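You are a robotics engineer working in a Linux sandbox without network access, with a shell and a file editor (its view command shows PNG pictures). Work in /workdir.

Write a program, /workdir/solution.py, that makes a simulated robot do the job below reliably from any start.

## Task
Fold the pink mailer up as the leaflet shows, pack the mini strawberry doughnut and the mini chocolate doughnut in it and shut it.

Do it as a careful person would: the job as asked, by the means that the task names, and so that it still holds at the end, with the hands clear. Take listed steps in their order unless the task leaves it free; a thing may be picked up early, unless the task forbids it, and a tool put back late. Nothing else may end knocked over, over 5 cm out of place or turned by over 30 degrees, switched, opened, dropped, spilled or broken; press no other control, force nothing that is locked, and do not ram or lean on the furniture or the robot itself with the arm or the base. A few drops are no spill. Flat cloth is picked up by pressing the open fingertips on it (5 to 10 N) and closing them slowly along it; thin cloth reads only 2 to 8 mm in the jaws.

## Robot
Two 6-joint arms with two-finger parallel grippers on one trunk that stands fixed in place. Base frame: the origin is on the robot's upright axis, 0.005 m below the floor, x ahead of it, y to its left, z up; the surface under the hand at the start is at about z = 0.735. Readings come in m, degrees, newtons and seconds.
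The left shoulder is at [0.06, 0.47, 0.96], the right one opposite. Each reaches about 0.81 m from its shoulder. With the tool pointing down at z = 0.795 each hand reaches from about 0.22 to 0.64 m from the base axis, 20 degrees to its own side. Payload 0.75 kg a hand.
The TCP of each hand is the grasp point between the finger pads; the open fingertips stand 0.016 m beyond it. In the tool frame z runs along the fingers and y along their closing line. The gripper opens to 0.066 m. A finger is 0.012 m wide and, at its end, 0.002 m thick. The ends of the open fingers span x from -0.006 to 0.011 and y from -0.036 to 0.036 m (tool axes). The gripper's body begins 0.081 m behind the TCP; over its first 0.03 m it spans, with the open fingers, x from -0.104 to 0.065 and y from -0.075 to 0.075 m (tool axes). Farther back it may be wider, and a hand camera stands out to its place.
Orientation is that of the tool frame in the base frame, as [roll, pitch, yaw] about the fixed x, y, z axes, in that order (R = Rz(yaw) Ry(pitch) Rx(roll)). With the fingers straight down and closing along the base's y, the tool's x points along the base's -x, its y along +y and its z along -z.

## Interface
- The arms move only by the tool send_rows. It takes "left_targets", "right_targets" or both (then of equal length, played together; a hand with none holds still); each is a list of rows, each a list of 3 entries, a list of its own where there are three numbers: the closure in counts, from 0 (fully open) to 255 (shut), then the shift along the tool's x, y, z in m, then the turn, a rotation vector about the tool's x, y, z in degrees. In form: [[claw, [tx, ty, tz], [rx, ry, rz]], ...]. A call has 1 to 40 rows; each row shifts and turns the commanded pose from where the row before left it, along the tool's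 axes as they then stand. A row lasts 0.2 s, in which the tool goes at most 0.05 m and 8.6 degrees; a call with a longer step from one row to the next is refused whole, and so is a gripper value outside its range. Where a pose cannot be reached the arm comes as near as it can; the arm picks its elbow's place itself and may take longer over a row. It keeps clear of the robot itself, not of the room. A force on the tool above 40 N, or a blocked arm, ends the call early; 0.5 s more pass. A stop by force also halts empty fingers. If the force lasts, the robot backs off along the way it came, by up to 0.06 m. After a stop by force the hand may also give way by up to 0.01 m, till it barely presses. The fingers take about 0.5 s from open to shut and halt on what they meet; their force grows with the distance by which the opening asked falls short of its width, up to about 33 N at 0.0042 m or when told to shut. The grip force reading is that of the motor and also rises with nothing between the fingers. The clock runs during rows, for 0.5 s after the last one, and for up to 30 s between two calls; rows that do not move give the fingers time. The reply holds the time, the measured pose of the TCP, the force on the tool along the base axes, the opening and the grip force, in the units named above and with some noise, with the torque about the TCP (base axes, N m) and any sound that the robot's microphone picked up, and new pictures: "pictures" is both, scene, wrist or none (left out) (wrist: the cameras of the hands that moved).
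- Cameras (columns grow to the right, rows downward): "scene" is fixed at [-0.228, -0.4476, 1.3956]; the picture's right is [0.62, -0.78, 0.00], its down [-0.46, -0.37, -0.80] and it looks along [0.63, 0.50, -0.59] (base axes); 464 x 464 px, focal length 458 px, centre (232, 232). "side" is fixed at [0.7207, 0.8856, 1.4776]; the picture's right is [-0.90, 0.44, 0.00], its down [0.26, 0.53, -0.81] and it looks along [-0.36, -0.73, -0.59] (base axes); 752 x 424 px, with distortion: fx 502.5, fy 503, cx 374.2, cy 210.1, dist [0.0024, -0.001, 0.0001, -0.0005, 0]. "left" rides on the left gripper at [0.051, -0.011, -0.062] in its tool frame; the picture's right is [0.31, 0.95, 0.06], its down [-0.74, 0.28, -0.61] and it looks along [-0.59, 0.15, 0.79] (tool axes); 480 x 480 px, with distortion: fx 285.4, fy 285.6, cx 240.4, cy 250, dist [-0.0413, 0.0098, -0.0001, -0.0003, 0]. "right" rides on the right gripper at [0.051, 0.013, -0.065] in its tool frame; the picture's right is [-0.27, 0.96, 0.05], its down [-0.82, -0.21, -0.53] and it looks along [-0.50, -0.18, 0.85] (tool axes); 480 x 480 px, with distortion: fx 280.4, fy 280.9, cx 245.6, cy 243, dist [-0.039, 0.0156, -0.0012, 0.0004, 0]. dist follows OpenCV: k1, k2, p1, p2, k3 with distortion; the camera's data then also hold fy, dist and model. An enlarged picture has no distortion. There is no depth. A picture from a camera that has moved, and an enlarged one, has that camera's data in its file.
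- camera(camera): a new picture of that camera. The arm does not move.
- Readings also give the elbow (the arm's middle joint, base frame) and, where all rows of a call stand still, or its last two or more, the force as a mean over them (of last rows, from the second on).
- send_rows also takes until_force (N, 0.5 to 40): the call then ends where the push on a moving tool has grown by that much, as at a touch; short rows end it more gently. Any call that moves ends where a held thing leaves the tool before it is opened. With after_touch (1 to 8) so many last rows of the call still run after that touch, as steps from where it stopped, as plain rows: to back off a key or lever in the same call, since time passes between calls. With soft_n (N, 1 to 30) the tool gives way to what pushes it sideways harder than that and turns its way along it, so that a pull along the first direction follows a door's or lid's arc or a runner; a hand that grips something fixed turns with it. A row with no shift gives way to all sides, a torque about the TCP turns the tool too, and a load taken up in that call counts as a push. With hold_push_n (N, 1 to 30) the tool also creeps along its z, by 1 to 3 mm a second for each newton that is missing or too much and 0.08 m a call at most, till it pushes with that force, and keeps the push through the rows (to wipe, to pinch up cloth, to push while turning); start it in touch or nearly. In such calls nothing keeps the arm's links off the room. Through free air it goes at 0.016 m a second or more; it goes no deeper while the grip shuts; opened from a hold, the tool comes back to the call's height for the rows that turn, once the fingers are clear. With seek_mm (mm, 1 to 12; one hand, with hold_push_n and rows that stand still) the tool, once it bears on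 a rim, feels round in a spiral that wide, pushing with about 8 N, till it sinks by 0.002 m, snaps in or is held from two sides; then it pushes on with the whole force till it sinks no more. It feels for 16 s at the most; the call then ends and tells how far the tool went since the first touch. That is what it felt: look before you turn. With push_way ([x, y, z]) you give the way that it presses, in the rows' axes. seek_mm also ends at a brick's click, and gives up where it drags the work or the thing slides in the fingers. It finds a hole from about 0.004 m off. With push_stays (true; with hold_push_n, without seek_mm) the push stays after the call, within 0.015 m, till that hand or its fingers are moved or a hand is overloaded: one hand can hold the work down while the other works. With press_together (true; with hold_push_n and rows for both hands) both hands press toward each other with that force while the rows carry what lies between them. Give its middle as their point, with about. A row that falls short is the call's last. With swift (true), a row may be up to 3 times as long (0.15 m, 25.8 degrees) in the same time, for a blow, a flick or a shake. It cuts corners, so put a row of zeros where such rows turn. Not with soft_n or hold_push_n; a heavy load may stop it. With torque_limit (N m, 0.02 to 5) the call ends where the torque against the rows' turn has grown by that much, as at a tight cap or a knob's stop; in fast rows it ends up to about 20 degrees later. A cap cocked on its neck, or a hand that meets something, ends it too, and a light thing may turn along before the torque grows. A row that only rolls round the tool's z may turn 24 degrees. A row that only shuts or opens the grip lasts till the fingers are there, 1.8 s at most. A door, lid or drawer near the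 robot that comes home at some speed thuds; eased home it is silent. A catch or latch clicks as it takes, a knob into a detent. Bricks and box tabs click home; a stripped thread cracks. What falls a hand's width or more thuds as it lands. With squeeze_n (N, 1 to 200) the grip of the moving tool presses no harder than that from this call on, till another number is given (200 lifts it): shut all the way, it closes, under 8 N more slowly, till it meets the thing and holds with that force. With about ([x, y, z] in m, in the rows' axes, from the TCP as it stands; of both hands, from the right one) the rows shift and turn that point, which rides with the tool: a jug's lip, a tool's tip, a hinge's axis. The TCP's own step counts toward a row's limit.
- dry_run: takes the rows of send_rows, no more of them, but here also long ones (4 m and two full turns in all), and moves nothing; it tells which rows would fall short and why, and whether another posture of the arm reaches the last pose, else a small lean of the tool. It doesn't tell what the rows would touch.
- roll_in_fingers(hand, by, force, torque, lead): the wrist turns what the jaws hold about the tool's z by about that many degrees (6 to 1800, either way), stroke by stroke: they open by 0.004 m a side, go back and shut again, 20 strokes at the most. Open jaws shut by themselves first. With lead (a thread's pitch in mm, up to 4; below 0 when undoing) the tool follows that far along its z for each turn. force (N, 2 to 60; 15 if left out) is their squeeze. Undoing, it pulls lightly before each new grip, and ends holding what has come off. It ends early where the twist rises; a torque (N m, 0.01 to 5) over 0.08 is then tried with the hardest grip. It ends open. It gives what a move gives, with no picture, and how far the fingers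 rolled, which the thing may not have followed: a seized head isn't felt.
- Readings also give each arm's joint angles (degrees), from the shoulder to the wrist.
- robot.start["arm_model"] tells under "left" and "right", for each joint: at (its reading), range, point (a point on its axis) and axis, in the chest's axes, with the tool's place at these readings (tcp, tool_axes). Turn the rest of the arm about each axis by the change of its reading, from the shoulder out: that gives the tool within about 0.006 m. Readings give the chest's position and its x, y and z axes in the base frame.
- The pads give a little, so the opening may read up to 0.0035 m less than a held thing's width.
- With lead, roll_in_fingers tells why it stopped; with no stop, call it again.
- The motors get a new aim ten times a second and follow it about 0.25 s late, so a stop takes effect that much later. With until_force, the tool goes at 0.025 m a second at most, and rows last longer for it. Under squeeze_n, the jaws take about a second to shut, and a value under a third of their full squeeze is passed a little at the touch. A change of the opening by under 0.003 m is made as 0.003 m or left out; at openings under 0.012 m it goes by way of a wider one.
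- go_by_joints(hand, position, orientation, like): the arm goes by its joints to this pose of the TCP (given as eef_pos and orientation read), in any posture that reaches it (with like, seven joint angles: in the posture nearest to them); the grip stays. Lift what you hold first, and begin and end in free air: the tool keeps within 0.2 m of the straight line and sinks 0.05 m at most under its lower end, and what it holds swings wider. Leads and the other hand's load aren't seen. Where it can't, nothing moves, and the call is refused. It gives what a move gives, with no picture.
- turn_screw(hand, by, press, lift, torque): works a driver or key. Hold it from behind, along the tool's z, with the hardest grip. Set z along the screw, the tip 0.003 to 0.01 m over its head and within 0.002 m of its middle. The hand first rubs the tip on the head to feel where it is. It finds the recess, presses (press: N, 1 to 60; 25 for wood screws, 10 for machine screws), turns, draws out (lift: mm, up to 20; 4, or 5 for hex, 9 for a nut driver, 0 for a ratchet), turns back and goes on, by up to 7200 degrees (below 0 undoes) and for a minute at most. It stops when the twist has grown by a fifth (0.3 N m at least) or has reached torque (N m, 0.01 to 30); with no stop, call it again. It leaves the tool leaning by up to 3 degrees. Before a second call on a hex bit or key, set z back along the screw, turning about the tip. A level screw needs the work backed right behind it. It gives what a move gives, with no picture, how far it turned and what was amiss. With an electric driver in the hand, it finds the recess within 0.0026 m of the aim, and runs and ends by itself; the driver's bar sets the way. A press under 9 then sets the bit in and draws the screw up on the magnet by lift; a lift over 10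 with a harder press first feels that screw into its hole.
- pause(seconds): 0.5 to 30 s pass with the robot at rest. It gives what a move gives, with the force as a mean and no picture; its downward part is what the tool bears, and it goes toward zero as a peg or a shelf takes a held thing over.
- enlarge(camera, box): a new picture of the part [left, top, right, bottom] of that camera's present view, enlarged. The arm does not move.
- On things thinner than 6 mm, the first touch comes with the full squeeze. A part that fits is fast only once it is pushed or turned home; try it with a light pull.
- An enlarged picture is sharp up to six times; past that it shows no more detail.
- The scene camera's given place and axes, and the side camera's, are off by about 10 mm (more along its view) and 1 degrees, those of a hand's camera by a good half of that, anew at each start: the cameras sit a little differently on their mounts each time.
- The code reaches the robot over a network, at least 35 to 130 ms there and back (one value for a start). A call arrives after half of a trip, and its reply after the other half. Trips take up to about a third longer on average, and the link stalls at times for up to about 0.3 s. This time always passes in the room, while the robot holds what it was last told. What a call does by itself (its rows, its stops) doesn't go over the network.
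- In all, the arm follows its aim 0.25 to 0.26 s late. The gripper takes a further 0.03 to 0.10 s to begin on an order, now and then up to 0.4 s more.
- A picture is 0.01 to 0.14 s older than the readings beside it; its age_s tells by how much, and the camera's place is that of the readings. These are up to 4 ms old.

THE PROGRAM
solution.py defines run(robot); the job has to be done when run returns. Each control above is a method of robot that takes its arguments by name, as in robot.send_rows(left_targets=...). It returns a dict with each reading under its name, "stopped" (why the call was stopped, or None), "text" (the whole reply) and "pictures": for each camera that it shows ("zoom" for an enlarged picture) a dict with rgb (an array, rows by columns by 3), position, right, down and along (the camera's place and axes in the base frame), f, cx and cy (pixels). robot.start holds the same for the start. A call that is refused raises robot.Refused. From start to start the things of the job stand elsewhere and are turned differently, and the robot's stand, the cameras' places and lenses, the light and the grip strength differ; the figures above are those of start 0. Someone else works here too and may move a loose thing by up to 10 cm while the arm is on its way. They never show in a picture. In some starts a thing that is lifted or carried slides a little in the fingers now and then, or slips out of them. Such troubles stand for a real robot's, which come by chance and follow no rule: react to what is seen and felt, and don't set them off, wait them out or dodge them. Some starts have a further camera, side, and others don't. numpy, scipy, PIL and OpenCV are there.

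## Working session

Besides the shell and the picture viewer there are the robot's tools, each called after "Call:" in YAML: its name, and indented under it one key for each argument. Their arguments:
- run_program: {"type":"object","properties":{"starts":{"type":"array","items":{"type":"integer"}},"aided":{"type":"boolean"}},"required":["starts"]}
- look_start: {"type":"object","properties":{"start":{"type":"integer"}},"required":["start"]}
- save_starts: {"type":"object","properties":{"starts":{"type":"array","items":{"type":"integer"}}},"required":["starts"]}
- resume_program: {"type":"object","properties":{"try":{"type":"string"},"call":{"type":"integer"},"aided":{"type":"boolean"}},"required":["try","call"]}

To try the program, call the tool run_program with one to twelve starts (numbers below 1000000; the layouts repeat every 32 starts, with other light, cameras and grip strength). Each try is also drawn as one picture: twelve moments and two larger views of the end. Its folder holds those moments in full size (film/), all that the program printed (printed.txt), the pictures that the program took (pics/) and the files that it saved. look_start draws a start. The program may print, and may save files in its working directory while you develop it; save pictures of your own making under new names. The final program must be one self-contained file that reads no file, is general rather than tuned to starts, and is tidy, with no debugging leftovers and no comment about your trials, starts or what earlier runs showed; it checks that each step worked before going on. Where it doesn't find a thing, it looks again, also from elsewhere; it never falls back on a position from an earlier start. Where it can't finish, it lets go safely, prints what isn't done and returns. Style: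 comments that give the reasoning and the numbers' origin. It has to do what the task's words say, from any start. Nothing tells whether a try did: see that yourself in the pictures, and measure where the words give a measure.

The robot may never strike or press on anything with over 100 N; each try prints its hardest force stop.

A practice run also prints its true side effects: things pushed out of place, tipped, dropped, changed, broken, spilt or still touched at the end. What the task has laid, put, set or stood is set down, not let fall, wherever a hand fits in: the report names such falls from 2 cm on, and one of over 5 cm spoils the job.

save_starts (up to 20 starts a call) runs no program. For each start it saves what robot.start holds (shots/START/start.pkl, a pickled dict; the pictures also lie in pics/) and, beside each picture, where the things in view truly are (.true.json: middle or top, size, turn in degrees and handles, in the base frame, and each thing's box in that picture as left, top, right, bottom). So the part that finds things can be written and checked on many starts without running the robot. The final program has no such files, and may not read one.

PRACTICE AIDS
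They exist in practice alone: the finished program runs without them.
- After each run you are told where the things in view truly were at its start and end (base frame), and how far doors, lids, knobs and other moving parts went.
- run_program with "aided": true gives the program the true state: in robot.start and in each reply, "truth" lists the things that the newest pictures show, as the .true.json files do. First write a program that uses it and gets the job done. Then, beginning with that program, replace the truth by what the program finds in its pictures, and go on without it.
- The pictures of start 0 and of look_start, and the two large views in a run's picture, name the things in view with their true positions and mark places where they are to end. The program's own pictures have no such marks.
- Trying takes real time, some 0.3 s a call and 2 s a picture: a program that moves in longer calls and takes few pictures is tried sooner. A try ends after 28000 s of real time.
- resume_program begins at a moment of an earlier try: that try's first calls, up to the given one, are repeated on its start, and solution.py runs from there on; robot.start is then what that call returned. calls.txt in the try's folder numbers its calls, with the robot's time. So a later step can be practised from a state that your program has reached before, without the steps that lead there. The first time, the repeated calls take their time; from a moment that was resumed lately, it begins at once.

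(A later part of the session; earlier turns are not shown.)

```bash
cd /workdir && cat src/a_geom.py src/b_arm.py src/c_mailer.py
```

```text
"""Folds the pink mailer, packs the two doughnuts and shuts the lid.

Lengths are in mm and angles in degrees (joint angles in radians) unless a name says otherwise.
"""
import re
from collections import namedtuple
from contextlib import suppress
from functools import lru_cache
from heapq import heappop, heappush
from itertools import islice, product

import cv2
import numpy as np
from scipy.ndimage import gaussian_filter, gaussian_filter1d
from scipy.optimize import least_squares
from scipy.spatial.transform import Rotation

X, Y, Z = np.eye(3)
NO_FORCE = (0, 0, 0)


class Trouble(Exception):
    """A step cannot be done, or did not work."""


def vec(*values):
    return np.array(values, float)


def unit(v):
    return np.asarray(v, float) / np.linalg.norm(v)


def turn(axis, degrees):
    return spin(axis, np.radians(degrees))


def spin(axis, radians):
    x, y, z = axis
    k = np.array([[0, -z, y], [z, 0, -x], [-y, x, 0]], float)
    return np.eye(3) + np.sin(radians) * k + (1 - np.cos(radians)) * k @ k


def turn_between(r0, r1):
    """Rotation vector (degrees, in r0's axes) that leads from r0 to r1."""
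    return Rotation.from_matrix(r0.T @ r1).as_rotvec(degrees=True)


class Pose:
    """A rigid motion; calling it moves points."""

    def __init__(self, p=(0, 0, 0), r=np.eye(3)):
        self.p, self.r = np.asarray(p, float), r

    def __call__(self, points):
        return np.asarray(points, float) @ self.r.T + self.p

    def __mul__(self, other):
        return Pose(self(other.p), self.r @ other.r)

    def inverse(self):
        return Pose(-self.p @ self.r, self.r.T)


def small_motion(six):
    return Pose(six[:3], cv2.Rodrigues(np.radians(six[3:]))[0])


def aim(azimuth, dip, roll=0, lean=0):
    """Tool orientation that points along `azimuth`, `dip` below the level.

    At roll 0 the jaws close level and the hand camera hangs below. `lean` then tips
    the whole hand toward -x.
    """
    level = np.column_stack([-Z, Y, X])
    return turn(Y, -lean) @ turn(Z, azimuth) @ turn(Y, dip) @ level @ turn(Z, roll)


# ---------------------------------------------------------------- arms

# Link sizes, from robot.start["arm_model"].
UPPER_ARM = vec(59.55, 0, 300)
FOREARM, WRIST_TO_TCP = 300.0, 200.0
ELBOW_STRAIGHT = np.arctan2(UPPER_ARM[0], UPPER_ARM[2])
# The joints' ranges, less a margin for the offsets that commands are given.
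Q_LOW = np.radians([-170, -100, 15, -170, -100, -170])
Q_HIGH = np.radians([170, 68, 175, 170, 123, 170])
FINGERTIP = vec(2.1, 0, 16)  # the middle between the finger ends, in the tool frame
OPEN = 66.0
# The joints give way like springs (N mm per radian), so a force is had by aiming beyond.
JOINT_STIFFNESS = 1e3 * vec(100, 265, 227, 25, 80, 10)

# The hand as boxes, from the fingertips: rail, camera, bracket, body and wrist.
HAND_BOXES = np.array([((-27, 23), (-75, 75), (-127, -97)), ((42, 63), (-22, 22), (-97, -77)),
                       ((-114, -62), (-25, 25), (-160, -110)), ((-37, 33), (-35, 35), (-236, -127))], float)
HAND_POINTS = np.vstack([np.stack(np.meshgrid(*[np.linspace(*span, 4) for span in box]), -1).reshape(-1, 3)
                         for box in HAND_BOXES] + [np.zeros(3)])
# The hand camera's place, from the fingertips, and the middle of the part of its view that the fingers leave free.
CAMERA, SIGHT = vec(49, 0, -80), vec(-0.42, 0, 0.9)
# The plate that carries the arms overhangs the table: its front, underside and top.
PLATE_FRONT, PLATE_LOW, PLATE_TOP = 168, 785, 833

# Ways round an obstacle for the left hand, shortest first.
DETOURS = sorted((vec(*d) for d in product((0, -60, -120, 60), (0, 70, 140), (0, 50, 110))), key=np.linalg.norm)

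Step = namedtuple("Step", "q width force")


class Arm:
    """Kinematics of one arm, its errors, and what it was last told."""

    def __init__(self, name, reading):
        self.name = name
        self.side = 1 if name == "left" else -1
        self.shoulder = vec(60, 470 * self.side, 960.2)
        self.q_error = np.zeros(6)  # true joint angles less the read ones
        self.base_error = np.zeros(3)
        self.camera_error = np.zeros(6)
        self.palette = None  # for each colour in this hand's pictures, how likely it is the mailer's
        self.now = Step(self.read(reading), 1e3 * reading[name + "_width"], np.zeros(3))
        self.loaded = False  # whether it holds a doughnut
        self.command = self.now.q
        self.last_moved = self.now.q
        self.heading = np.zeros(6)  # the way in which each joint last moved

    def links(self, q):
        """The pose of each link at its joint, then that of the TCP."""
        waist = Pose(self.shoulder, spin(Z, q[0]))
        upper = waist * Pose(r=spin(Y, q[1]))
        elbow = upper * Pose(UPPER_ARM, spin(Y, q[2]))
        forearm = elbow * Pose(FOREARM * Z, spin(Z, q[3]))
        wrist = forearm * Pose(r=spin(Y, q[4]))
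        flange = wrist * Pose(r=spin(Z, q[5]))
        return waist, upper, elbow, forearm, wrist, flange, flange * Pose(WRIST_TO_TCP * Z)

    def tcp(self, q):
        return self.links(q)[-1]

    def inverse(self, tcp, flipped=False):
        """Joint angles for a TCP pose, with the wrist bent the usual way or flipped."""
        w = tcp.p - WRIST_TO_TCP * tcp.r[:, 2] - self.shoulder
        upper = np.linalg.norm(UPPER_ARM)
        far = min(np.linalg.norm(w), upper + FOREARM - 0.01)
        slope = np.arctan2(np.hypot(w[0], w[1]), w[2])
        q0 = np.arctan2(w[1], w[0])
        q1 = slope - np.arccos((upper**2 + far**2 - FOREARM**2) / (2 * upper * far)) - ELBOW_STRAIGHT
        q2 = slope + np.arccos((FOREARM**2 + far**2 - upper**2) / (2 * FOREARM * far)) - q1
        m = (spin(Z, q0) @ spin(Y, q1 + q2)).T @ tcp.r
        q3, q4, q5 = np.arctan2(m[1, 2], m[0, 2]), np.arccos(min(m[2, 2], 1)), np.arctan2(m[2, 1], -m[2, 0])
        if flipped:
            q3, q4, q5 = q3 - np.copysign(np.pi, q3), -q4, q5 - np.copysign(np.pi, q5)
        return vec(q0, q1, q2, q3, q4, q5)

    def read(self, reading):
        """Joint angles of a reading; the pose is given with more digits than the angles are."""
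        r = Rotation.from_euler("xyz", reading[self.name + "_orientation"], degrees=True).as_matrix()
        tcp = Pose(1e3 * np.array(reading[self.name + "_eef_pos"]), r)
        return self.inverse(tcp, flipped=reading[self.name + "_joint angles"][5] < 0)

    def as_read(self, q):
        d, m = np.degrees(q), -self.side
        return [m * d[0], d[1], 0.0, d[2], m * d[3], d[4], m * d[5]]

    def true_tcp(self, q):
        return Pose(self.base_error) * self.tcp(q + self.q_error)

    def tip(self, q):
        """Where the fingertips truly are when the joints read q."""
        return self.true_tcp(q) * Pose(FINGERTIP)

    def solve(self, tip, flipped=False):
        tcp = Pose(-self.base_error) * tip * Pose(-FINGERTIP)
        q = self.inverse(tcp, flipped) - self.q_error
        if (q < Q_LOW).any() or (q > Q_HIGH).any():
            raise Trouble(f"the {self.name} hand cannot reach {tip.p.round()} (joints {np.degrees(q).round()})")
        return q

    def between(self, start, goal, stride=1):
        """Even steps of the joints, each short enough for `stride` rows."""
        count = 1 + int(np.abs(goal - start).max() / np.radians(10 * stride))
        while True:
            qs = np.linspace(start, goal, count + 1)
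            tcps = [self.tcp(q) for q in qs]
            excess = max(max(np.linalg.norm(b.p - a.p) / 25, np.linalg.norm(turn_between(a.r, b.r)) / 5.5)
                         for a, b in zip(tcps, tcps[1:])) / stride
            if excess < 1:
                return qs[1:]
            count = 1 + int(count * excess)

    def joint_torques(self, links, point, force, joints=6):
        axes = (Z, Y, Y, Z, Y, Z)
        return vec(*[np.cross(point - link.p, force) @ link.r @ axis * (j < joints)
                     for j, (link, axis) in enumerate(zip(links, axes))])

    def aim_for(self, step):
        """The joint command under which the arm comes to rest at step.q, pushing with step.force."""
        q, links = step.q, self.links(step.q)
        # Each link's mass (kg) and its centre; they give the sag and the load-dependent friction.
        masses = ((1, 0.79, (20, 0, 226)), (2, 0.32, (0, 0, 106)), (3, 0.41, (0, 0, -49)),
                  (4, 0.2, (0, 0, 70)), (5, 0.6, (-25, 0, 110)))
        weight = 1e-3 * sum(self.joint_torques(links, links[k](c), -9.81 * m * Z, k + 1) for k, m, c in masses)
        sag = vec(0, 0.172, 0.15, 0.5, 0, 0) * weight
        friction = vec(0.17, 0.55 + 0.068 * abs(weight[1]), 0.45, 0.24, 0.26, 0.2)
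        change = q - self.last_moved
        moves = (np.abs(change) > 1e-3) | (change * self.heading > 0)
        self.heading = np.where(moves, np.sign(change), self.heading)
        self.last_moved = np.where(moves, q, self.last_moved)
        push = self.joint_torques(links, links[-1](FINGERTIP), step.force) / JOINT_STIFFNESS
        return q + np.radians(friction * self.heading - sag) + push

    def row(self, step):
        """The row that leads from the last command to this step."""
        before = self.tcp(self.command)
        self.command, self.now = self.aim_for(step), step
        after = self.tcp(self.command)
        closure = float(np.clip(255 * (1 - step.width / OPEN), 0, 255))
        return [closure, (1e-3 * (after.p - before.p) @ before.r).tolist(), turn_between(before.r, after.r).tolist()]


def adjoin(q, other):
    """Whether the joints get from one pose to a near one without one of them having to swing round."""
    return np.abs(q - other).max() < 1


def hand_gap(tip, width, points):
    """How far a hand, with its tapering fingers and what may be between them, keeps from the points."""
    half = width / 2
    fingers = [((-x, x), (-y, y), z) for x, y, z in (
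        (max(half, 9), half + 6, (-25, 0)), (19, half + 20, (-60, -25)), (28, half + 28, (-97, -60)))]
    boxes, local = np.vstack([HAND_BOXES, fingers]), tip.inverse()(points)[:, None]
    return np.maximum(boxes[..., 0] - local, local - boxes[..., 1]).max(2).min()


def plate_gap(points):
    return np.maximum(points[:, 0] - PLATE_FRONT, points[:, 2] - PLATE_TOP).min()


def leaflet_gap(leaflet, points):
    """How far points are from the leaflet, an A3 sheet that leans back by 27 degrees."""
    x, y, z = leaflet.inverse()(points).T
    return np.max([0.45 * z - 0.89 * x, np.abs(y) - 210, z - 265], axis=0)


class Rig:
    """Plays joint paths on the robot. things() gives the table's height and points on what stands on it."""

    def __init__(self, robot, things):
        self.robot = robot
        self.reading = robot.start
        self.arms = {1: Arm("left", robot.start), -1: Arm("right", robot.start)}
        self.leaflet = self.table_sides = None
        self.things = things

    def room(self, arm, q):
        """How far a hand keeps from the leaflet and from the robot's plate.

        The robot itself refuses to come within about 10 mm of its plate, going by its readings.
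        """
        true, read = arm.tip(q)(HAND_POINTS), arm.tcp(q)(HAND_POINTS + FINGERTIP)
        gap = min(plate_gap(true), plate_gap(read) - 9)
        return min(gap, leaflet_gap(self.leaflet, true).min()) if self.leaflet else gap

    def on_table(self, points):
        """How far points are inside the table's edges; it runs from 440 mm before the leaflet to 160 mm behind."""
        x, y, _ = self.leaflet.inverse()(points).T
        return np.min([x + 440, 160 - x, y - self.table_sides[0], self.table_sides[1] - y], axis=0)

    def clearance(self, arm, width):
        """A function of the joint angles: how far the hand then keeps from everything."""
        table, points = self.things()
        other = self.arms[-arm.side]
        points = np.vstack([points, other.tip(other.now.q)(HAND_POINTS)])

        def gap(q):
            tip = arm.tip(q)
            return min(self.room(arm, q), hand_gap(tip, width, points), tip(HAND_POINTS)[:, 2].min() - table)

        return gap

    def route(self, arm, goal, width):
        """Joint angles that lead to the goal 20 mm clear of everything, by the shortest detour that is needed."""
        start, gap = arm.now.q, self.clearance(arm, width)
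        needed, best = min(20, gap(start) - 3, gap(goal) - 3), (-np.inf, None)
        for offset, share in product(DETOURS, (0.5, 0.2, 0.8)):
            via = start + share * (goal - start)
            try:
                via = arm.solve(Pose(offset * (1, arm.side, 1)) * arm.tip(via), via[4] < 0) if offset.any() else via
            except Trouble:
                continue
            qs, least = np.vstack([arm.between(start, via, 2), arm.between(via, goal, 2)]), np.inf
            for q in qs:
                least = min(least, gap(q))
                if least <= best[0]:
                    break
            else:
                best = least, via
            if best[0] >= needed:
                break
        return np.vstack([arm.between(start, best[1]), arm.between(best[1], goal)])

    def call(self, control, **arguments):
        try:
            self.reading = control(**arguments)
        except self.robot.Refused as refusal:
            raise Trouble(f"a move was refused: {refusal}") from None

    def sync(self, arm):
        """Rows are relative and their errors add up; an absolute move makes the command known again."""
        tcp = arm.tcp(arm.command)
        self.call(self.robot.go_by_joints, hand=arm.name, position=(1e-3 * tcp.p).tolist(),
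                  orientation=Rotation.from_matrix(tcp.r).as_euler("xyz", degrees=True).tolist(),
                  like=arm.as_read(arm.command))

    def play(self, paths, **options):
        """paths: {arm: steps}. One more row at the end lets the joints arrive."""
        done, count = 0, 1 + max(len(path) for path in paths.values())
        while done < count:
            batch = range(done, min(done + 40, count))
            rows = {arm.name + "_targets": [arm.row(path[min(i, len(path) - 1)]) for i in batch]
                    for arm, path in paths.items()}
            self.call(self.robot.send_rows, **rows, **options)
            text, stopped = self.reading["text"], self.reading["stopped"]
            if not stopped and "out of reach" not in text:
                done = batch.stop
                continue
            for arm in paths:
                arm.command = arm.read(self.reading)
                arm.now = Step(arm.command, arm.now.width, np.zeros(3))
                self.sync(arm)
            # Card that brushes both fingers counts as held, so it may "leave the tool" harmlessly.
            row = re.search(r"stopped in row (\d+).*left the tool", text)
            if not row or any(arm.loaded for arm in paths):
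                raise Trouble(f"a move was cut short: {stopped or 'out of reach'}")
            done += int(row.group(1))

    def width(self, arm):
        return 1e3 * self.reading[arm.name + "_width"]


class To(namedtuple("To", "p r width force finger", defaults=(None, None, None, None, 0))):
    """A waypoint; what is left out stays as it is.

    p is the middle between the fingertips, or with finger = +1 or -1 the end of the pad
    on that side of the tool's y. force is what the hand is to push with.
    """

    def middle(self, r, width):
        return vec(*self.p) - r[:, 1] * self.finger * width / 2

    def moved(self, offset):
        return self._replace(p=vec(*self.p) + offset)

    def back(self, distance, width=None):
        """The same pose drawn back along the fingers, without the push."""
        return self._replace(p=vec(*self.p) - distance * self.r[:, 2], force=NO_FORCE,
                             width=self.width if width is None else width)


def sighting(target, azimuth, dip, distance, roll=0, lean=0):
    """The waypoint from which the hand camera sees a point from that far."""
    r = aim(azimuth, dip, roll, lean)
    return To(vec(*target) - r @ (CAMERA + distance * SIGHT), r, OPEN)


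class Hand:
    """An arm as seen from a frame on the table.

    With mirror = -1 the frame's y is turned round, so that a move written for the left
    side of the mailer serves the right side too.
    """

    def __init__(self, rig, arm, frame, mirror):
        self.rig, self.arm, self.frame = rig, arm, frame
        self.flip = np.diag([1.0, mirror, 1.0])

    def to_base(self, p, r):
        return self.frame() * Pose(self.flip @ p, self.flip @ r @ self.flip)

    def from_base(self, pose):
        local = self.frame().inverse() * pose
        return Pose(self.flip @ local.p, self.flip @ local.r @ self.flip)

    def pose(self):
        return self.from_base(self.arm.tip(self.arm.now.q))

    def measured(self):
        return self.from_base(self.arm.tip(self.arm.read(self.rig.reading)))

    def solve(self, p, r, flipped, margin=-3):
        tip = self.to_base(p, r)
        q = self.arm.solve(tip, flipped)
        if self.rig.room(self.arm, q) < margin:
            raise Trouble(f"the {self.arm.name} hand has no room at {tip.p.round()}")
        return q

    def gap(self, way):
        """How far the hand keeps from everything at a waypoint."""
        return self.rig.clearance(self.arm, way.width)(self.solve(way.middle(way.r, way.width), way.r, False))

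    def joints(self, way, flipped=False):
        """The joint angles for a waypoint if the hand reaches it with some room to spare, else None."""
        try:
            q = self.solve(way.middle(way.r, way.width or 0), way.r, flipped, margin=6)
        except Trouble:
            return None
        return q if np.all((q > Q_LOW + 0.03) & (q < Q_HIGH - 0.03)) and abs(q[4]) > 0.2 else None

    def can(self, way, flipped=False):
        return self.joints(way, flipped) is not None

    def path(self, ways, pace):
        """Steps along straight lines through the waypoints, `pace` mm a row at most."""
        last, here, steps = self.arm.now, self.pose(), []
        for way in ways:
            r = here.r if way.r is None else way.r
            width = last.width if way.width is None else way.width
            p = here.p if way.p is None else way.middle(r, width)
            force = last.force if way.force is None else self.frame().r @ self.flip @ way.force
            swing = turn_between(here.r, r)
            count = int(np.ceil(max(1, np.linalg.norm(p - here.p) / pace, np.linalg.norm(swing) / 5,
                                    np.linalg.norm(force - last.force) / 6,
                                    abs(way.finger * (width - last.width)) / 6)))
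            q = last.q
            for t in np.arange(1, count + 1) / count:
                between = here.r @ Rotation.from_rotvec(t * swing, degrees=True).as_matrix()
                q, before = self.solve(here.p + t * (p - here.p), between, q[4] < 0), q
                if not adjoin(q, before):
                    raise Trouble(f"the {self.arm.name} wrist would have to flip over")
                steps.append(Step(q, last.width + t * (width - last.width), last.force + t * (force - last.force)))
            last, here = steps[-1], Pose(p, r)
        return steps

    def move(self, *ways, pace=8, dwell=0.0, **options):
        steps = self.path(ways, pace)
        self.rig.play({self.arm: steps + steps[-1:] * round(dwell / 0.2)}, **options)

    def travel(self, way, flipped=False):
        """Goes through free air, with all joints turning evenly."""
        start = self.arm.now
        width = start.width if way.width is None else way.width
        goal = self.solve(way.middle(way.r, width), way.r, flipped)
        steps = [Step(q, width, np.zeros(3)) for q in self.rig.route(self.arm, goal, max(width, self.width()))]
        if flipped != (start.q[4] < 0):
            # Rows cannot tell the two bends of the wrist apart, so the straight wrist is passed by an absolute move.
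            self.rig.play({self.arm: [start] + [step for step in steps if step.q[4] * np.sign(goal[4]) < -0.2]})
            steps = [step for step in steps if step.q[4] * np.sign(goal[4]) > 0.2] or steps[-1:]
            self.arm.row(steps[0])
            self.rig.sync(self.arm)
        self.rig.play({self.arm: steps})
        self.rig.sync(self.arm)

    def lane(self, start, goal):
        """Level waypoints for a held doughnut, round what stands on the table and off its brink; none if there is no way.

        This is an A* search in steps of 25 mm and 15 degrees, in which every mm of missing room costs 8 mm of way.
        """
        def way(node):
            return To(start.p + (*node[:2], 0), turn(Z, node[2]) @ start.r)

        gap, last = self.rig.clearance(self.arm, 54), self.joints(goal)
        seen, queue = {}, [(0, 0, [(0, 0, 0)])]
        while queue and len(seen) < 4000 and last is not None:
            _, cost, nodes = heappop(queue)
            if nodes[-1] in seen:
                continue
            here = way(nodes[-1])
            q = seen[nodes[-1]] = self.joints(here)
            if q is None or not adjoin(q, seen[nodes[-2:][0]]):
                continue
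            room, brink = gap(q), self.rig.on_table(self.arm.tip(q).p)
            if room < 4 or brink < 10:
                continue
            left = np.linalg.norm(goal.p - here.p) + np.linalg.norm(turn_between(here.r, goal.r))
            if left < 26 and adjoin(q, last):
                return [way(node) for node in nodes] + [goal]
            cost += 8 * max(15 - room, (70 - brink) / 4, 0)
            for step in product((-25, 0, 25), (-25, 0, 25), (-15, 0, 15)):
                total = cost + np.linalg.norm(step)
                heappush(queue, (total + 2 * left, total, nodes + [tuple(np.add(nodes[-1], step))]))
        return []

    def check_place(self):
        """The hand is normally within 6 mm of its aim; more means that it is blocked or has slipped off."""
        if np.linalg.norm(self.measured().p - self.pose().p) > 10:
            raise Trouble(f"the {self.arm.name} hand is blocked or has slipped off")

    def shift(self, offset, **options):
        self.move(To(force=NO_FORCE), To(self.pose().p + offset), **options)

    def width(self):
        return self.rig.width(self.arm)


# ---------------------------------------------------------------- the mailer

# The mailer's frame lies on the table under the middle of its floor: u points to the lid,
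# v to the left. The sizes were measured on rectified pictures of the flat blank.
CARD = 2.7
FLOOR_U, FLOOR_V = 47.4, 93.2
EAR_V, EAR_END = 89.85, 133.7
TOP_V, INNER_V, INNER_END = 164.3, 171.15, 240.7
LID_U, FLAP_U, FLAP_END, WING_V = 118.5, 210.0, 275.8, 82.0
BLANK_MIDDLE = vec(50, 0, 0)  # its centre of area

Panel = namedtuple("Panel", "parent pivot axis outline")


def both_halves(half):
    return half + [(u, -v) for u, v in half[::-1] if v]


def make_panels():
    """Panels by name, parents first. Names of paired panels carry their side, +1 for the left."""
    panels = {
        "floor": Panel(None, (0, 0), Z, both_halves([(-FLOOR_U, FLOOR_V), (FLOOR_U, FLOOR_V)])),
        "front": Panel("floor", (-FLOOR_U, 0), Y, both_halves(
            [(-107.5, 0), (-109.1, 5.8), (-113, 9.6), (-118.4, 11.2), (-118.4, EAR_V), (-FLOOR_U, EAR_V)])),
        "back": Panel("floor", (FLOOR_U, 0), -Y, both_halves([(FLOOR_U, EAR_V), (LID_U, EAR_V)])),
        "lid": Panel("back", (LID_U, 0), -Y, both_halves([(LID_U, WING_V), (FLAP_U, WING_V)])),
        "flap": Panel("lid", (FLAP_U, 0), -Y, both_halves(
            [(FLAP_U, 78), (253.5, 77.9), (261.2, 76.4), (268.5, 72), (274, 64), (FLAP_END, 55)])),
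    }
    ear = [(50.9, EAR_V), (50.9, 129.3), (55, EAR_END), (100.7, EAR_END), (115.4, 108.8), (116.5, EAR_V)]
    wing = [(122, WING_V), (122.8, 93), (126, 103.5), (130, 111), (139.5, 124.7), (148, 134),
            (160.3, 144.5), (181.8, 144.6), (204.8, WING_V)]
    inner = [(-45, INNER_V), (-42, INNER_END), (-10.4, INNER_END), (-8.1, 243.8),
             (8.1, 243.8), (10.4, INNER_END), (42, INNER_END), (45, INNER_V)]
    for side in (1, -1):
        for name, parent, hinge, outline in (
                ("front ear", "front", EAR_V, [(-u, v) for u, v in ear]),
                ("back ear", "back", EAR_V, ear),
                ("wing", "lid", WING_V, wing),
                ("outer", "floor", FLOOR_V, [(-49.2, FLOOR_V), (-49.2, TOP_V), (49.2, TOP_V), (49.2, FLOOR_V)]),
                ("top", ("outer", side), TOP_V, [(-45, TOP_V), (-45, INNER_V), (45, INNER_V), (45, TOP_V)]),
                ("inner", ("top", side), INNER_V, inner)):
            panels[name, side] = Panel(parent, (0, side * hinge), side * X, [(u, side * v) for u, v in outline])
    return panels


PANELS = make_panels()


@lru_cache(256)
def crease(name, angle):
    """The motion of a panel against its parent; creases turn about the middle of the card."""
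    panel = PANELS[name]
    pivot, r = vec(*panel.pivot, CARD / 2), turn(panel.axis, angle)
    return Pose(pivot - r @ pivot, r)


def frame_at(place):
    return Pose(vec(*place[:3]), turn(Z, place[3]))


class Mailer:
    """Where the mailer lies and how far each crease is folded."""

    def __init__(self, place):
        self.place = vec(*place)  # x, y, z and yaw
        self.rock = np.zeros(6)  # a fit may let it tip a little off the table
        self.angles = dict.fromkeys(PANELS, 0.0)

    def frame(self):
        return frame_at(self.place)

    def panel_poses(self):
        """For each panel, the motion from its place in the flat blank to the base frame."""
        poses = {None: self.frame() * small_motion(self.rock)}
        for name, panel in PANELS.items():
            poses[name] = poses[panel.parent] * crease(name, self.angles[name])
        del poses[None]
        return poses
```

```bash
cd /workdir && cat src/d_sight.py src/e_find.py
```

```text
# ---------------------------------------------------------------- seeing

DARK = 48  # the robot is darker than this in every channel
COLOUR_CELLS = (40, 40, 26)


def sample(image, pixels, outside=0.0):
    """The image's values at an array (1-D or 2-D) of pixel positions."""
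    grid = np.asarray(pixels, np.float32)
    values = cv2.remap(image, grid.reshape(-1, grid.shape[-2], 2), None, cv2.INTER_LINEAR, borderValue=outside)
    return values.reshape(grid.shape[:-1] + image.shape[2:])


def rough_pink(rgb):
    """The well lit pink: it lacks green, as red tables do too, but these are much darker in blue."""
    red, green, blue = rgb.transpose(2, 0, 1)
    tinted = (red * blue > 1.1 * green**2) & (red > 1.1 * green) & (red > 70)
    level = np.percentile(blue[tinted], 95) if tinted.any() else 0
    return (tinted & (blue > 0.75 * level)).astype(np.float32)


def colour_bins(rgb):
    """Each pixel's cell in a table of colours by redness, blueness and brightness (all logarithmic)."""
    red, green, blue = np.log(rgb).transpose(2, 0, 1)
    cells = (25 * (red - green + 0.4), 25 * (blue - green + 1), 8 * (green - 2.5))
    return np.ravel_multi_index([cell.astype(int) for cell in cells], COLOUR_CELLS, mode="clip")


class View:
    """One picture of a hand camera."""

    def __init__(self, arm, reply):
        picture = reply["pictures"][arm.name]
        self.arm, self.q = arm, arm.read(reply)
        axes = np.column_stack([picture[k] for k in ("right", "down", "along")])
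        self.mount = arm.tcp(self.q).inverse() * Pose(1e3 * np.array(picture["position"]), axes)
        self.nudge = np.zeros(6)  # lets the view be matched on its own while the arm's errors are unknown
        self.focal = vec(picture["f"], picture.get("fy", picture["f"]))
        self.centre = vec(picture["cx"], picture["cy"]) - 0.5
        self.distortion = picture.get("dist", np.zeros(5))[:4]
        self.rgb = cv2.GaussianBlur(picture["rgb"].astype(np.float32), (0, 0), 0.8) + 4
        # Cut edges of the card are dark too, but thinner than any part of the robot.
        dark = cv2.morphologyEx((self.rgb.max(2) < DARK).astype(np.uint8), cv2.MORPH_OPEN, np.ones((5, 5)))
        self.open = 1 - cv2.dilate(dark | self.plate(), np.ones((5, 5))).astype(np.float32)
        self.colours = colour_bins(self.rgb)
        self.pink = rough_pink(self.rgb) if arm.palette is None else arm.palette[self.colours]

    def pose(self):
        return self.arm.true_tcp(self.q) * self.mount * small_motion(self.arm.camera_error + self.nudge)

    def plate(self):
        """The pixels that the robot's plate may hide, which is too light to be told by its colour."""
        camera, (rows, columns) = self.pose(), np.indices(self.rgb.shape[:2], np.float32)
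        rays = np.dstack([(np.dstack([columns, rows]) - self.centre) / self.focal, np.ones_like(rows)]) @ camera.r.T
        run = rays[..., 0] / np.maximum(-rays[..., 2], 1e-3)
        ahead = np.minimum(*[run * max(camera.p[2] - z, 0) for z in (PLATE_LOW, PLATE_TOP)])
        return camera.p[0] + ahead < PLATE_FRONT + 12

    def project(self, points):
        return self.pixels(self.pose().inverse()(points))

    def pixels(self, seen):
        """Pixel positions of points given in the camera's axes."""
        k1, k2, p1, p2 = self.distortion
        x, y = (np.clip(seen[..., i] / np.maximum(seen[..., 2], 1), -20, 20) for i in (0, 1))
        rr = np.minimum(x * x + y * y, 3)
        gain = 1 + k1 * rr + k2 * rr * rr + 2 * (p1 * y + p2 * x)
        return np.stack([x * gain + p2 * rr, y * gain + p1 * rr], -1) * self.focal + self.centre


def edge_samples():
    """Points every 4 mm along the panels' outlines: their panel, place and outward direction."""
    rows = []
    for k, panel in enumerate(PANELS.values()):
        corners = np.array(panel.outline, np.float32)
        sense = np.sign(cv2.contourArea(corners, oriented=True))
        for a, b in zip(corners, np.roll(corners, -1, 0)):
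            count, (du, dv) = int(np.linalg.norm(b - a) / 4), sense * unit(b - a)
            rows += [(k, *(a + (b - a) * (i + 0.5) / count), 0, dv, -du, 0) for i in range(count)]
    rows = np.array(rows)
    return rows[:, 0].astype(int), rows[:, 1:4], rows[:, 4:]


def panel_chart():
    """For each square millimetre of the flat blank, the number of its panel."""
    chart = np.full((600, 600), -1, np.int32)
    for k, panel in enumerate(PANELS.values()):
        cv2.fillPoly(chart, [np.rint(np.array(panel.outline) + 300).astype(np.int32)], k)
    return chart.T


EDGE_PANEL, EDGE_POINT, EDGE_OUT = edge_samples()
CHART = panel_chart()
Edges = namedtuple("Edges", "panel point pixel normal")


def panels_seen(mailer, view):
    """The panels' turns and shifts in the camera's axes, as arrays."""
    camera = view.pose().inverse()
    poses = mailer.panel_poses().values()
    return camera.r @ np.array([pose.r for pose in poses]), camera([pose.p for pose in poses])


def placed(turns, shifts, panel, point):
    return np.einsum("nij,nj->ni", turns[panel], point) + shifts[panel]


def first_hit(turns, eyes, faces, rays):
    """The number of the panel that each ray meets first, or -1."""
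    local = rays @ turns
    depth = (faces - eyes[:, 2])[:, None] / (local[..., 2] + 1e-9)
    cell = np.clip(eyes[:, None, :2] + depth[..., None] * local[..., :2] + 300.5, 0, 599).astype(int)
    met = (CHART[cell[..., 0], cell[..., 1]] == np.arange(len(turns))[:, None]) & (depth > 0)
    return np.where(met.any(0), np.where(met, depth, np.inf).argmin(0), -1)


def expected_edges(mailer, view, inner):
    """The mailer's outline as it should show in the view; with `inner`, also edges before other panels."""
    turns, shifts = panels_seen(mailer, view)
    eyes = -np.einsum("nji,nj->ni", turns, shifts)
    faces = CARD * (eyes[:, 2] > CARD / 2)
    point = EDGE_POINT + faces[EDGE_PANEL, None] * Z
    seen = placed(turns, shifts, EDGE_PANEL, point)
    pixel = view.pixels(seen)
    along, out = (view.pixels(placed(turns, shifts, EDGE_PANEL, point + step)) - pixel
                  for step in (np.cross(Z, EDGE_OUT), EDGE_OUT))
    normal = along[:, ::-1] * (1, -1) / (np.linalg.norm(along, axis=1)[:, None] + 1e-9)
    normal *= np.sign((normal * out).sum(1))[:, None]
    rays, aside = seen / np.maximum(seen[:, 2:], 1), np.pad(normal / view.focal, ((0, 0), (0, 1)))
    shows = first_hit(turns, eyes, faces, rays - 3 * aside) == EDGE_PANEL
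    beyond = first_hit(turns, eyes, faces, rays + 4 * aside)
    flush = np.abs((turns[beyond, :, 2] * turns[EDGE_PANEL, :, 2]).sum(1)) > 0.9
    shows &= (beyond < 0) | (inner & ~flush)
    shows &= (seen[:, 2] > 40) & (sample(view.open, pixel) > 0.99)
    return Edges(EDGE_PANEL[shows], point[shows], pixel[shows], normal[shows])


def find_edges(view, edges, reach):
    """How far (px) along its normal each edge is found from where it was expected, and its contrast (0: not found)."""
    if not len(edges.panel):
        return np.zeros((2, 0))
    step = 0.25 if reach < 6 else 1.0
    offsets = np.arange(-reach - 3, reach + 3.01, step)
    line = edges.pixel[:, None] + edges.normal[:, None] * offsets[:, None]
    if reach < 6:
        rgb = sample(view.rgb, line)
        slope = np.linalg.norm(gaussian_filter1d(rgb, 0.7 / step, axis=1, order=1), axis=2) / step
        strength = slope / (np.linalg.norm(rgb, axis=2).max(1)[:, None] + 1)
        by_card = sum(sample(view.pink, line + beside * edges.normal[:, None]) for beside in (-2.5, 2.5)) > 0.3
    else:
        strength = -gaussian_filter1d(sample(view.pink, line), 2, axis=1, order=1) / 3
        by_card = True
    peak = (strength >= np.roll(strength, 1, 1)) & (strength >= np.roll(strength, -1, 1)) & (strength > 0.03)
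    merit = strength * (1 - 0.4 * np.abs(offsets) / reach) * (peak & by_card & (np.abs(offsets) <= reach))
    found, contrast = offsets[merit.argmax(1)], merit.max(1)
    for beside in (-3, 3):
        contrast *= sample(view.open, edges.pixel + edges.normal * (found + beside)[:, None]) > 0.99
    return found, contrast


def match(mailer, view, reach):
    """The edges that are found, with the pixels at which they are."""
    edges = expected_edges(mailer, view, inner=reach < 6)
    found, contrast = find_edges(view, edges, reach)
    edges = edges._replace(pixel=edges.pixel + edges.normal * found[:, None])
    return Edges(*(column[contrast > 0] for column in edges))


def misfit(mailer, view, edges):
    seen = placed(*panels_seen(mailer, view), edges.panel, edges.point)
    return ((view.pixels(seen) - edges.pixel) * edges.normal).sum(1)


import os; CLEAR,BASE,PRIOR,ROCK,DEEP=eval(os.environ.get('P','.1,.35,6,1.5,.4'))
def support(mailer, views):
    """The share of the expected outline that is found where it should be."""
    contrast = np.concatenate([find_edges(view, expected_edges(mailer, view, False), 2)[1] for view in views])
    return (contrast > 0).sum() / (len(contrast) + 10)


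def scan(mailer, views, name, expected):
    """Sets a crease to the angle at which the edges off its line show best, preferring the expected angle a little."""
    def evidence(angle):
        mailer.angles[name], total = angle, -abs(angle - expected) / PRIOR
        for view in views:
            edges = expected_edges(mailer, view, True)
            off_line = np.abs((edges.point - (*panel.pivot, 0)) @ np.cross(panel.axis, Z)) > 1
            total += (np.minimum(find_edges(view, edges, 2)[1] / CLEAR, 1) - BASE) @ off_line
        return total

    panel = PANELS[name]
    mailer.angles[name] = max([mailer.angles[name], *np.arange(-6.0, 120, 3)], key=evidence)


class Unknown:
    """An entry of an array or a dict that a fit may change, and by about how much."""

    def __init__(self, holder, key, spread):
        self.holder, self.key, self.spread, self.expected = holder, key, spread, holder[key]

    def add(self, change):
        self.holder[self.key] += change * self.spread

    def stray(self):
        return (self.holder[self.key] - self.expected) / self.spread


def unknowns(array, *spreads):
    return [Unknown(array, i, spread) for i, spread in enumerate(spreads) if spread]


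def adjust(mailer, matches, free, noise, rounds=3):
    """Robust Gauss-Newton steps that lay the model on the matched edges; `noise` is in pixels."""
    def errors():
        return np.concatenate([misfit(mailer, view, edges) for view, edges in matches.items()]) / noise

    for _ in range(rounds):
        error, columns = errors(), []
        for unknown in free:
            unknown.add(1e-3)
            columns.append((errors() - error) / 1e-3)
            unknown.add(-1e-3)
        slopes, stray = np.array(columns), vec(*[unknown.stray() for unknown in free])
        change = np.zeros(len(free))
        for _ in range(8):
            # Neighbouring samples err alike, so each counts for a fifth.
            weighted = slopes * 0.2 / (1 + (error + change @ slopes)**2)
            change = -np.linalg.solve(weighted @ slopes.T + np.eye(len(free)), weighted @ error + stray)
        for unknown, amount in zip(free, change):
            unknown.add(amount)


def fit(mailer, views, free, reaches):
    """Matches and adjusts in turn, each time looking less far from the model's edges."""
    for reach in reaches:
        matches = {view: match(mailer, view, reach) for view in views}
        adjust(mailer, matches, free, reach / 5, rounds=1)
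    return matches


def covers(mailer, views, shrink=1):
    """For each view the mask of the pixels that the model covers, made smaller by `shrink`."""
    poses = mailer.panel_poses()
    corners = [poses[name]([(u, v, CARD / 2) for u, v in panel.outline]) for name, panel in PANELS.items()]
    ends, corners = np.cumsum([len(c) for c in corners])[:-1], np.vstack(corners)
    for view in views:
        mask = np.zeros(view.open[::shrink, ::shrink].shape, np.uint8)
        for polygon in np.split((16 / shrink * view.project(corners)).astype(np.int32), ends):
            cv2.fillPoly(mask, [polygon], 1, shift=4)
        yield view, mask


def overlap(mailer, views):
    """How many more pink pixels than others the model covers, at a quarter of the resolution."""
    return sum((mask * (2 * view.pink[::4, ::4] - 1) * view.open[::4, ::4]).sum()
               for view, mask in covers(mailer, views, 4))


def learn_palette(mailer, views):
    """Learns from one camera's views of the flat blank which colours are the mailer's."""
    card, room = np.zeros((2, np.prod(COLOUR_CELLS)))
    margin = np.ones((25, 25))
    for view, mask in covers(mailer, views):
        lit = view.rgb[cv2.erode(mask, margin) * view.open > 0][None]
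        # Panels that stand up later get less light, and show a deeper pink.
        for shade in np.linspace(-1.3, 0.1, 12):
            for depth in (0, DEEP/2, DEEP):
                shaded = lit * np.exp(shade * vec(1 - depth, 1, 1))
                card += np.bincount(colour_bins(shaded).ravel(), minlength=card.size) * np.exp(3 * shade) / 6
        room += np.bincount(view.colours[cv2.dilate(mask, margin) == 0], minlength=room.size)
    card, room = (gaussian_filter(counts.reshape(COLOUR_CELLS), (1, 1, 0.5)).ravel() for counts in (card, room))
    views[0].arm.palette = (card / (card + room + 1e-5 * card.sum() + 1e-9)).astype(np.float32)
    for view in views:
        view.pink = view.arm.palette[view.colours]


def climb(mailer, views, free):
    """Changes one unknown at a time, in ever smaller steps, as long as the overlap grows."""
    best = overlap(mailer, views)
    for step in (1, 0.5, 0.25, 0.12):
        before = -np.inf
        while best > before:
            before = best
            for unknown in free:
                for change in (step, -step):
                    unknown.add(change)
                    score = overlap(mailer, views)
                    if score > best + 2:
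                        best = score
                        break
                    unknown.add(-change)
    return best


# ---------------------------------------------------------------- finding the things

def pinkest_point(views, table):
    """The middle of the largest pink area on the table."""
    grid = table_grid((400, 0, table), (320, 600), 10)
    pink = cv2.GaussianBlur(from_above(views, grid, lambda view: view.pink), (0, 0), 7)
    return grid.reshape(-1, 3)[pink.argmax()]


def table_grid(centre, half, cell):
    xs, ys = (np.arange(-h, h + cell / 2, cell) for h in half)
    return np.stack(np.meshgrid(xs, ys, [0.0], indexing="ij"), -1)[:, :, 0] + centre


def from_above(views, grid, measure):
    """The mean over the views of an image that is made of each, at the grid's points; 0 where none sees them."""
    total, weight = 0, 1e-3
    for view in views:
        pixels = view.project(grid)
        shows = sample(view.open, pixels) > 0.99
        total, weight = total + shows * sample(measure(view), pixels), weight + shows
    return (total / weight).astype(np.float32)


def find_blank(views, table):
    """The flat blank, to a centimetre or two."""
    middle, tries = pinkest_point(views, table), []
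    # The robot's plate may hide the near part of the blank, so it is also looked for 90 mm nearer.
    for yaw, nearer in product(range(-150, 181, 30), (0, 90)):
        mailer = Mailer((*middle - nearer * X - turn(Z, yaw) @ BLANK_MIDDLE, yaw))
        tries.append((climb(mailer, views, unknowns(mailer.place, 30, 30, 0, 12)), mailer))
    mailer = max(tries, key=lambda t: t[0])[1]
    mailer.place[3] = (mailer.place[3] + 180) % 360 - 180
    for view in views:
        align(mailer, view)
    if max(support(mailer, [view]) for view in views) < 0.5:
        raise Trouble("the flat blank is not found")
    return mailer


def align(mailer, view, reaches=(45, 35, 25, 15, 8, 4, 3)):
    """Nudges one view until the blank shows where it is thought to lie."""
    return fit(mailer, [view], unknowns(view.nudge, 15, 15, 15, 4, 4, 4), reaches)


def calibrate(mailer, views):
    """Finds the arms' errors and the blank's place from views of it.

    The spreads follow the robot's description: the hands lie some mm and 2 to 6 degrees from
    where they are read, their cameras about 5 mm and half a degree from where they are given.
    """
    arms, matches = dict.fromkeys(view.arm for view in views), {}
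    for view in views:
        align(mailer, view)
    for arm in arms:
        learn_palette(mailer, [view for view in views if view.arm is arm])
    for view in views:
        found = align(mailer, view, (25, 15, 8, 4, 3))
        if support(mailer, [view]) > 0.7:
            matches.update(found)
        view.nudge[:] = 0
    if any(sum(view.arm is arm for view in matches) < 7 for arm in arms):
        raise Trouble("the flat blank is not seen well enough")
    free = unknowns(mailer.place, 30, 30, 15, 10)
    for arm in arms:
        for errors, spreads in ((arm.q_error, np.radians([0.7, 0.7, 0.7, 2, 1.3, 2])), (arm.base_error, (3, 3, 3)),
                                (arm.camera_error, (4, 4, 8, 0.4, 0.4, 0.4))):
            errors[:] = 0
            free += unknowns(errors, *spreads)
    for noise in (10, 2, 0.5):
        adjust(mailer, matches, free, noise, rounds=2)
    # One place explains all the views only if nobody has moved the blank between them.
    if sum(np.median(np.abs(misfit(mailer, view, edges))) > 1.5 for view, edges in matches.items()) > 2:
        raise Trouble("the views of the blank do not agree")
    for arm in arms:
        learn_palette(mailer, [view for view in matches if view.arm is arm])


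def refit(mailer, views, unsure):
    """Lays the model on the views, where it was or else up to 100 mm away. Tells whether it fits."""
    def settle(shift, spread):
        trial = Mailer(mailer.place + (*shift, 0, 0))
        trial.angles.update(mailer.angles)
        loose = unknowns(trial.place, spread, spread, 0, spread / 3) + [Unknown(trial.angles, k, 20) for k in unsure]
        firm = [Unknown(trial.angles, k, 3) for k in PANELS if k != "floor" and k not in unsure]
        firm += unknowns(trial.rock, 0, 0, ROCK/2, ROCK, ROCK)
        climb(trial, views, loose)
        fit(trial, views, loose + firm, (14, 10, 7, 4, 3))
        for name in unsure:
            scan(trial, views, name, mailer.angles[name])
        fit(trial, views, loose + firm, (4, 3, 2))
        return support(trial, views), trial

    tries = [settle((0, 0), 10)]
    if tries[0][0] < 0.6:
        tries += [settle(80 * turn(Z, angle)[:2, 0], 30) for angle in range(0, 360, 60)]
    share, best = max(tries, key=lambda t: t[0])
    refit.share = share
    if share < 0.5:
        return False
    mailer.place[:] = best.place
    mailer.angles.update(best.angles)
    return True


def yellowness(view):
    red, green, blue = view.rgb.transpose(2, 0, 1)
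    return np.minimum(red, 1.25 * green) - blue


def whiteness(view):
    darker = view.rgb[..., :2].min(2)
    return np.clip((darker - 85) / 60, 0, 1) * (1 - view.pink)


def find_leaflet(mailer, views):
    """The frame of the leaflet's foot, x into it: a white band 420 mm long with the table before and beside it."""
    middle, best = mailer.frame()(BLANK_MIDDLE), (0.25, None)
    table = from_above(views, table_grid(middle, (700, 700), 5), whiteness)
    for yaw in range(-50, 51, 2):
        frame = Pose(middle, turn(Z, yaw))
        grid = frame(table_grid((310, 0, 0), (190, 500), 5))
        white = sample(table, (grid - middle + 700)[..., 1::-1] / 5)
        band, patch = cv2.blur(white, (84, 3)), cv2.blur(white, (6, 3))
        beside = np.roll(patch, 49, 1) + np.roll(patch, -49, 1)
        score = (band - np.roll(band, 3, 0) - 0.25 * beside)[3:, 49:-49]
        if score.max() > best[0]:
            best = score.max(), Pose(grid[3:, 49:-49].reshape(-1, 3)[score.argmax()], frame.r) * Pose(-7.5 * X)
    if not best[1]:
        raise Trouble("the leaflet is not found")
    return best[1]


def find_table_sides(views, leaflet):
    """Where the table ends to the right and to the left, along the leaflet's y: two steps in hue, 800 mm apart."""
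    grid = leaflet(table_grid((-170, 0, 0), (160, 600), 4))
    bare = from_above(views, grid, lambda view: 1 - view.pink) > 0.7
    hue = np.dstack([from_above(views, grid, lambda view: np.log(view.rgb[..., c] / view.rgb[..., 1])) for c in (0, 2)])
    ys = np.linspace(-600, 600, bare.shape[1])
    alike = np.linalg.norm(hue - np.median(hue[bare & (np.abs(ys) < 290)], axis=0), axis=2) < 0.15
    rise = gaussian_filter1d((alike & bare).sum(0) / (bare.sum(0) + 1), 3, order=1)
    right = ys[np.argmax(rise[:-200] - rise[200:])]
    return right, right + 800


def doughnut_spots(mailer, views, leaflet):
    """Yellow spots of a doughnut's size on the table round the mailer, the clearest first."""
    cell, middle = 4, mailer.frame()(BLANK_MIDDLE)
    grid = table_grid((450, 0, middle[2] + 20), (300, 600), cell)
    yellow = cv2.morphologyEx(from_above(views, grid, yellowness), cv2.MORPH_CLOSE, np.ones((4, 4)))
    yellow = cv2.GaussianBlur(yellow, (0, 0), 8 / cell)
    around = [np.roll(yellow, np.rint(48 / cell * turn(Z, a)[:2, 0]).astype(int), (0, 1)) for a in range(0, 360, 30)]
    score = yellow - np.sort(around, 0)[-2]
    score[np.linalg.norm(grid - middle, axis=2) > 540] = 0
    score[(np.abs(mailer.frame().inverse()(grid))[..., :2] < (FLOOR_U, FLOOR_V)).all(2)] = 0
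    behind = leaflet.inverse()(grid)
    score[(behind[..., 0] > 0) & (np.abs(behind[..., 1]) < 210 + behind[..., 0])] = 0
    peaks = (score == cv2.dilate(score, np.ones((15, 15)))) & (score > 8)
    return [spot - 20 * Z for spot in grid[peaks][np.argsort(-score[peaks])]]


Doughnut = namedtuple("Doughnut", "p yaw")  # the middle of its foot, and the way to a flat side of its pack


def measure_doughnut(views, near):
    """The doughnut within 30 mm of a point, from close views; None if there is none.

    Seen from above it is a warm disc of 25 mm radius, 18 mm over the table. The pale corners
    of its square pack stand out from it, 5 mm lower, to a radius of 35 mm.
    """
    grid = table_grid(near + 18 * Z, (60, 60), 1)
    warm = from_above(views, grid, lambda view: view.rgb[..., 0] - view.rgb[..., 2])
    slopes = np.stack(np.gradient(cv2.GaussianBlur(warm, (0, 0), 1)), -1)
    slopes /= np.linalg.norm(slopes, axis=2, keepdims=True) + 4
    offset = table_grid((0, 0, 0), (30, 30), 1)[..., :2]
    radius = np.linalg.norm(offset, axis=2) + 1e-9
    ring = np.exp(-0.5 * (radius - 24.5)**2)
    score = -sum(cv2.matchTemplate(slopes[..., i].copy(), (ring * offset[..., i] / radius).astype(np.float32),
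                                   cv2.TM_CCORR) for i in (0, 1)) / ring.sum()
    centre = grid[30:-30, 30:-30].reshape(-1, 3)[score.argmax()]
    spokes = centre - 5 * Z + np.array([[turn(Z, a)[:, 0] * r for r in range(29, 42)] for a in range(0, 360, 3)])
    pale = from_above(views, spokes, lambda view: np.log(view.rgb[..., 2]**2 / view.rgb[..., 0]))
    corner = np.clip(pale[:, :5].mean(1) - pale[:, -4:].mean(1), 0, 0.5).reshape(4, -1).mean(0)
    yaw = 45 + 3.0 * gaussian_filter1d(corner, 2, mode="wrap").argmax()
    measure_doughnut.score = score.max()
    return Doughnut(centre - 18 * Z, yaw) if score.max() > 0.3 else None
```

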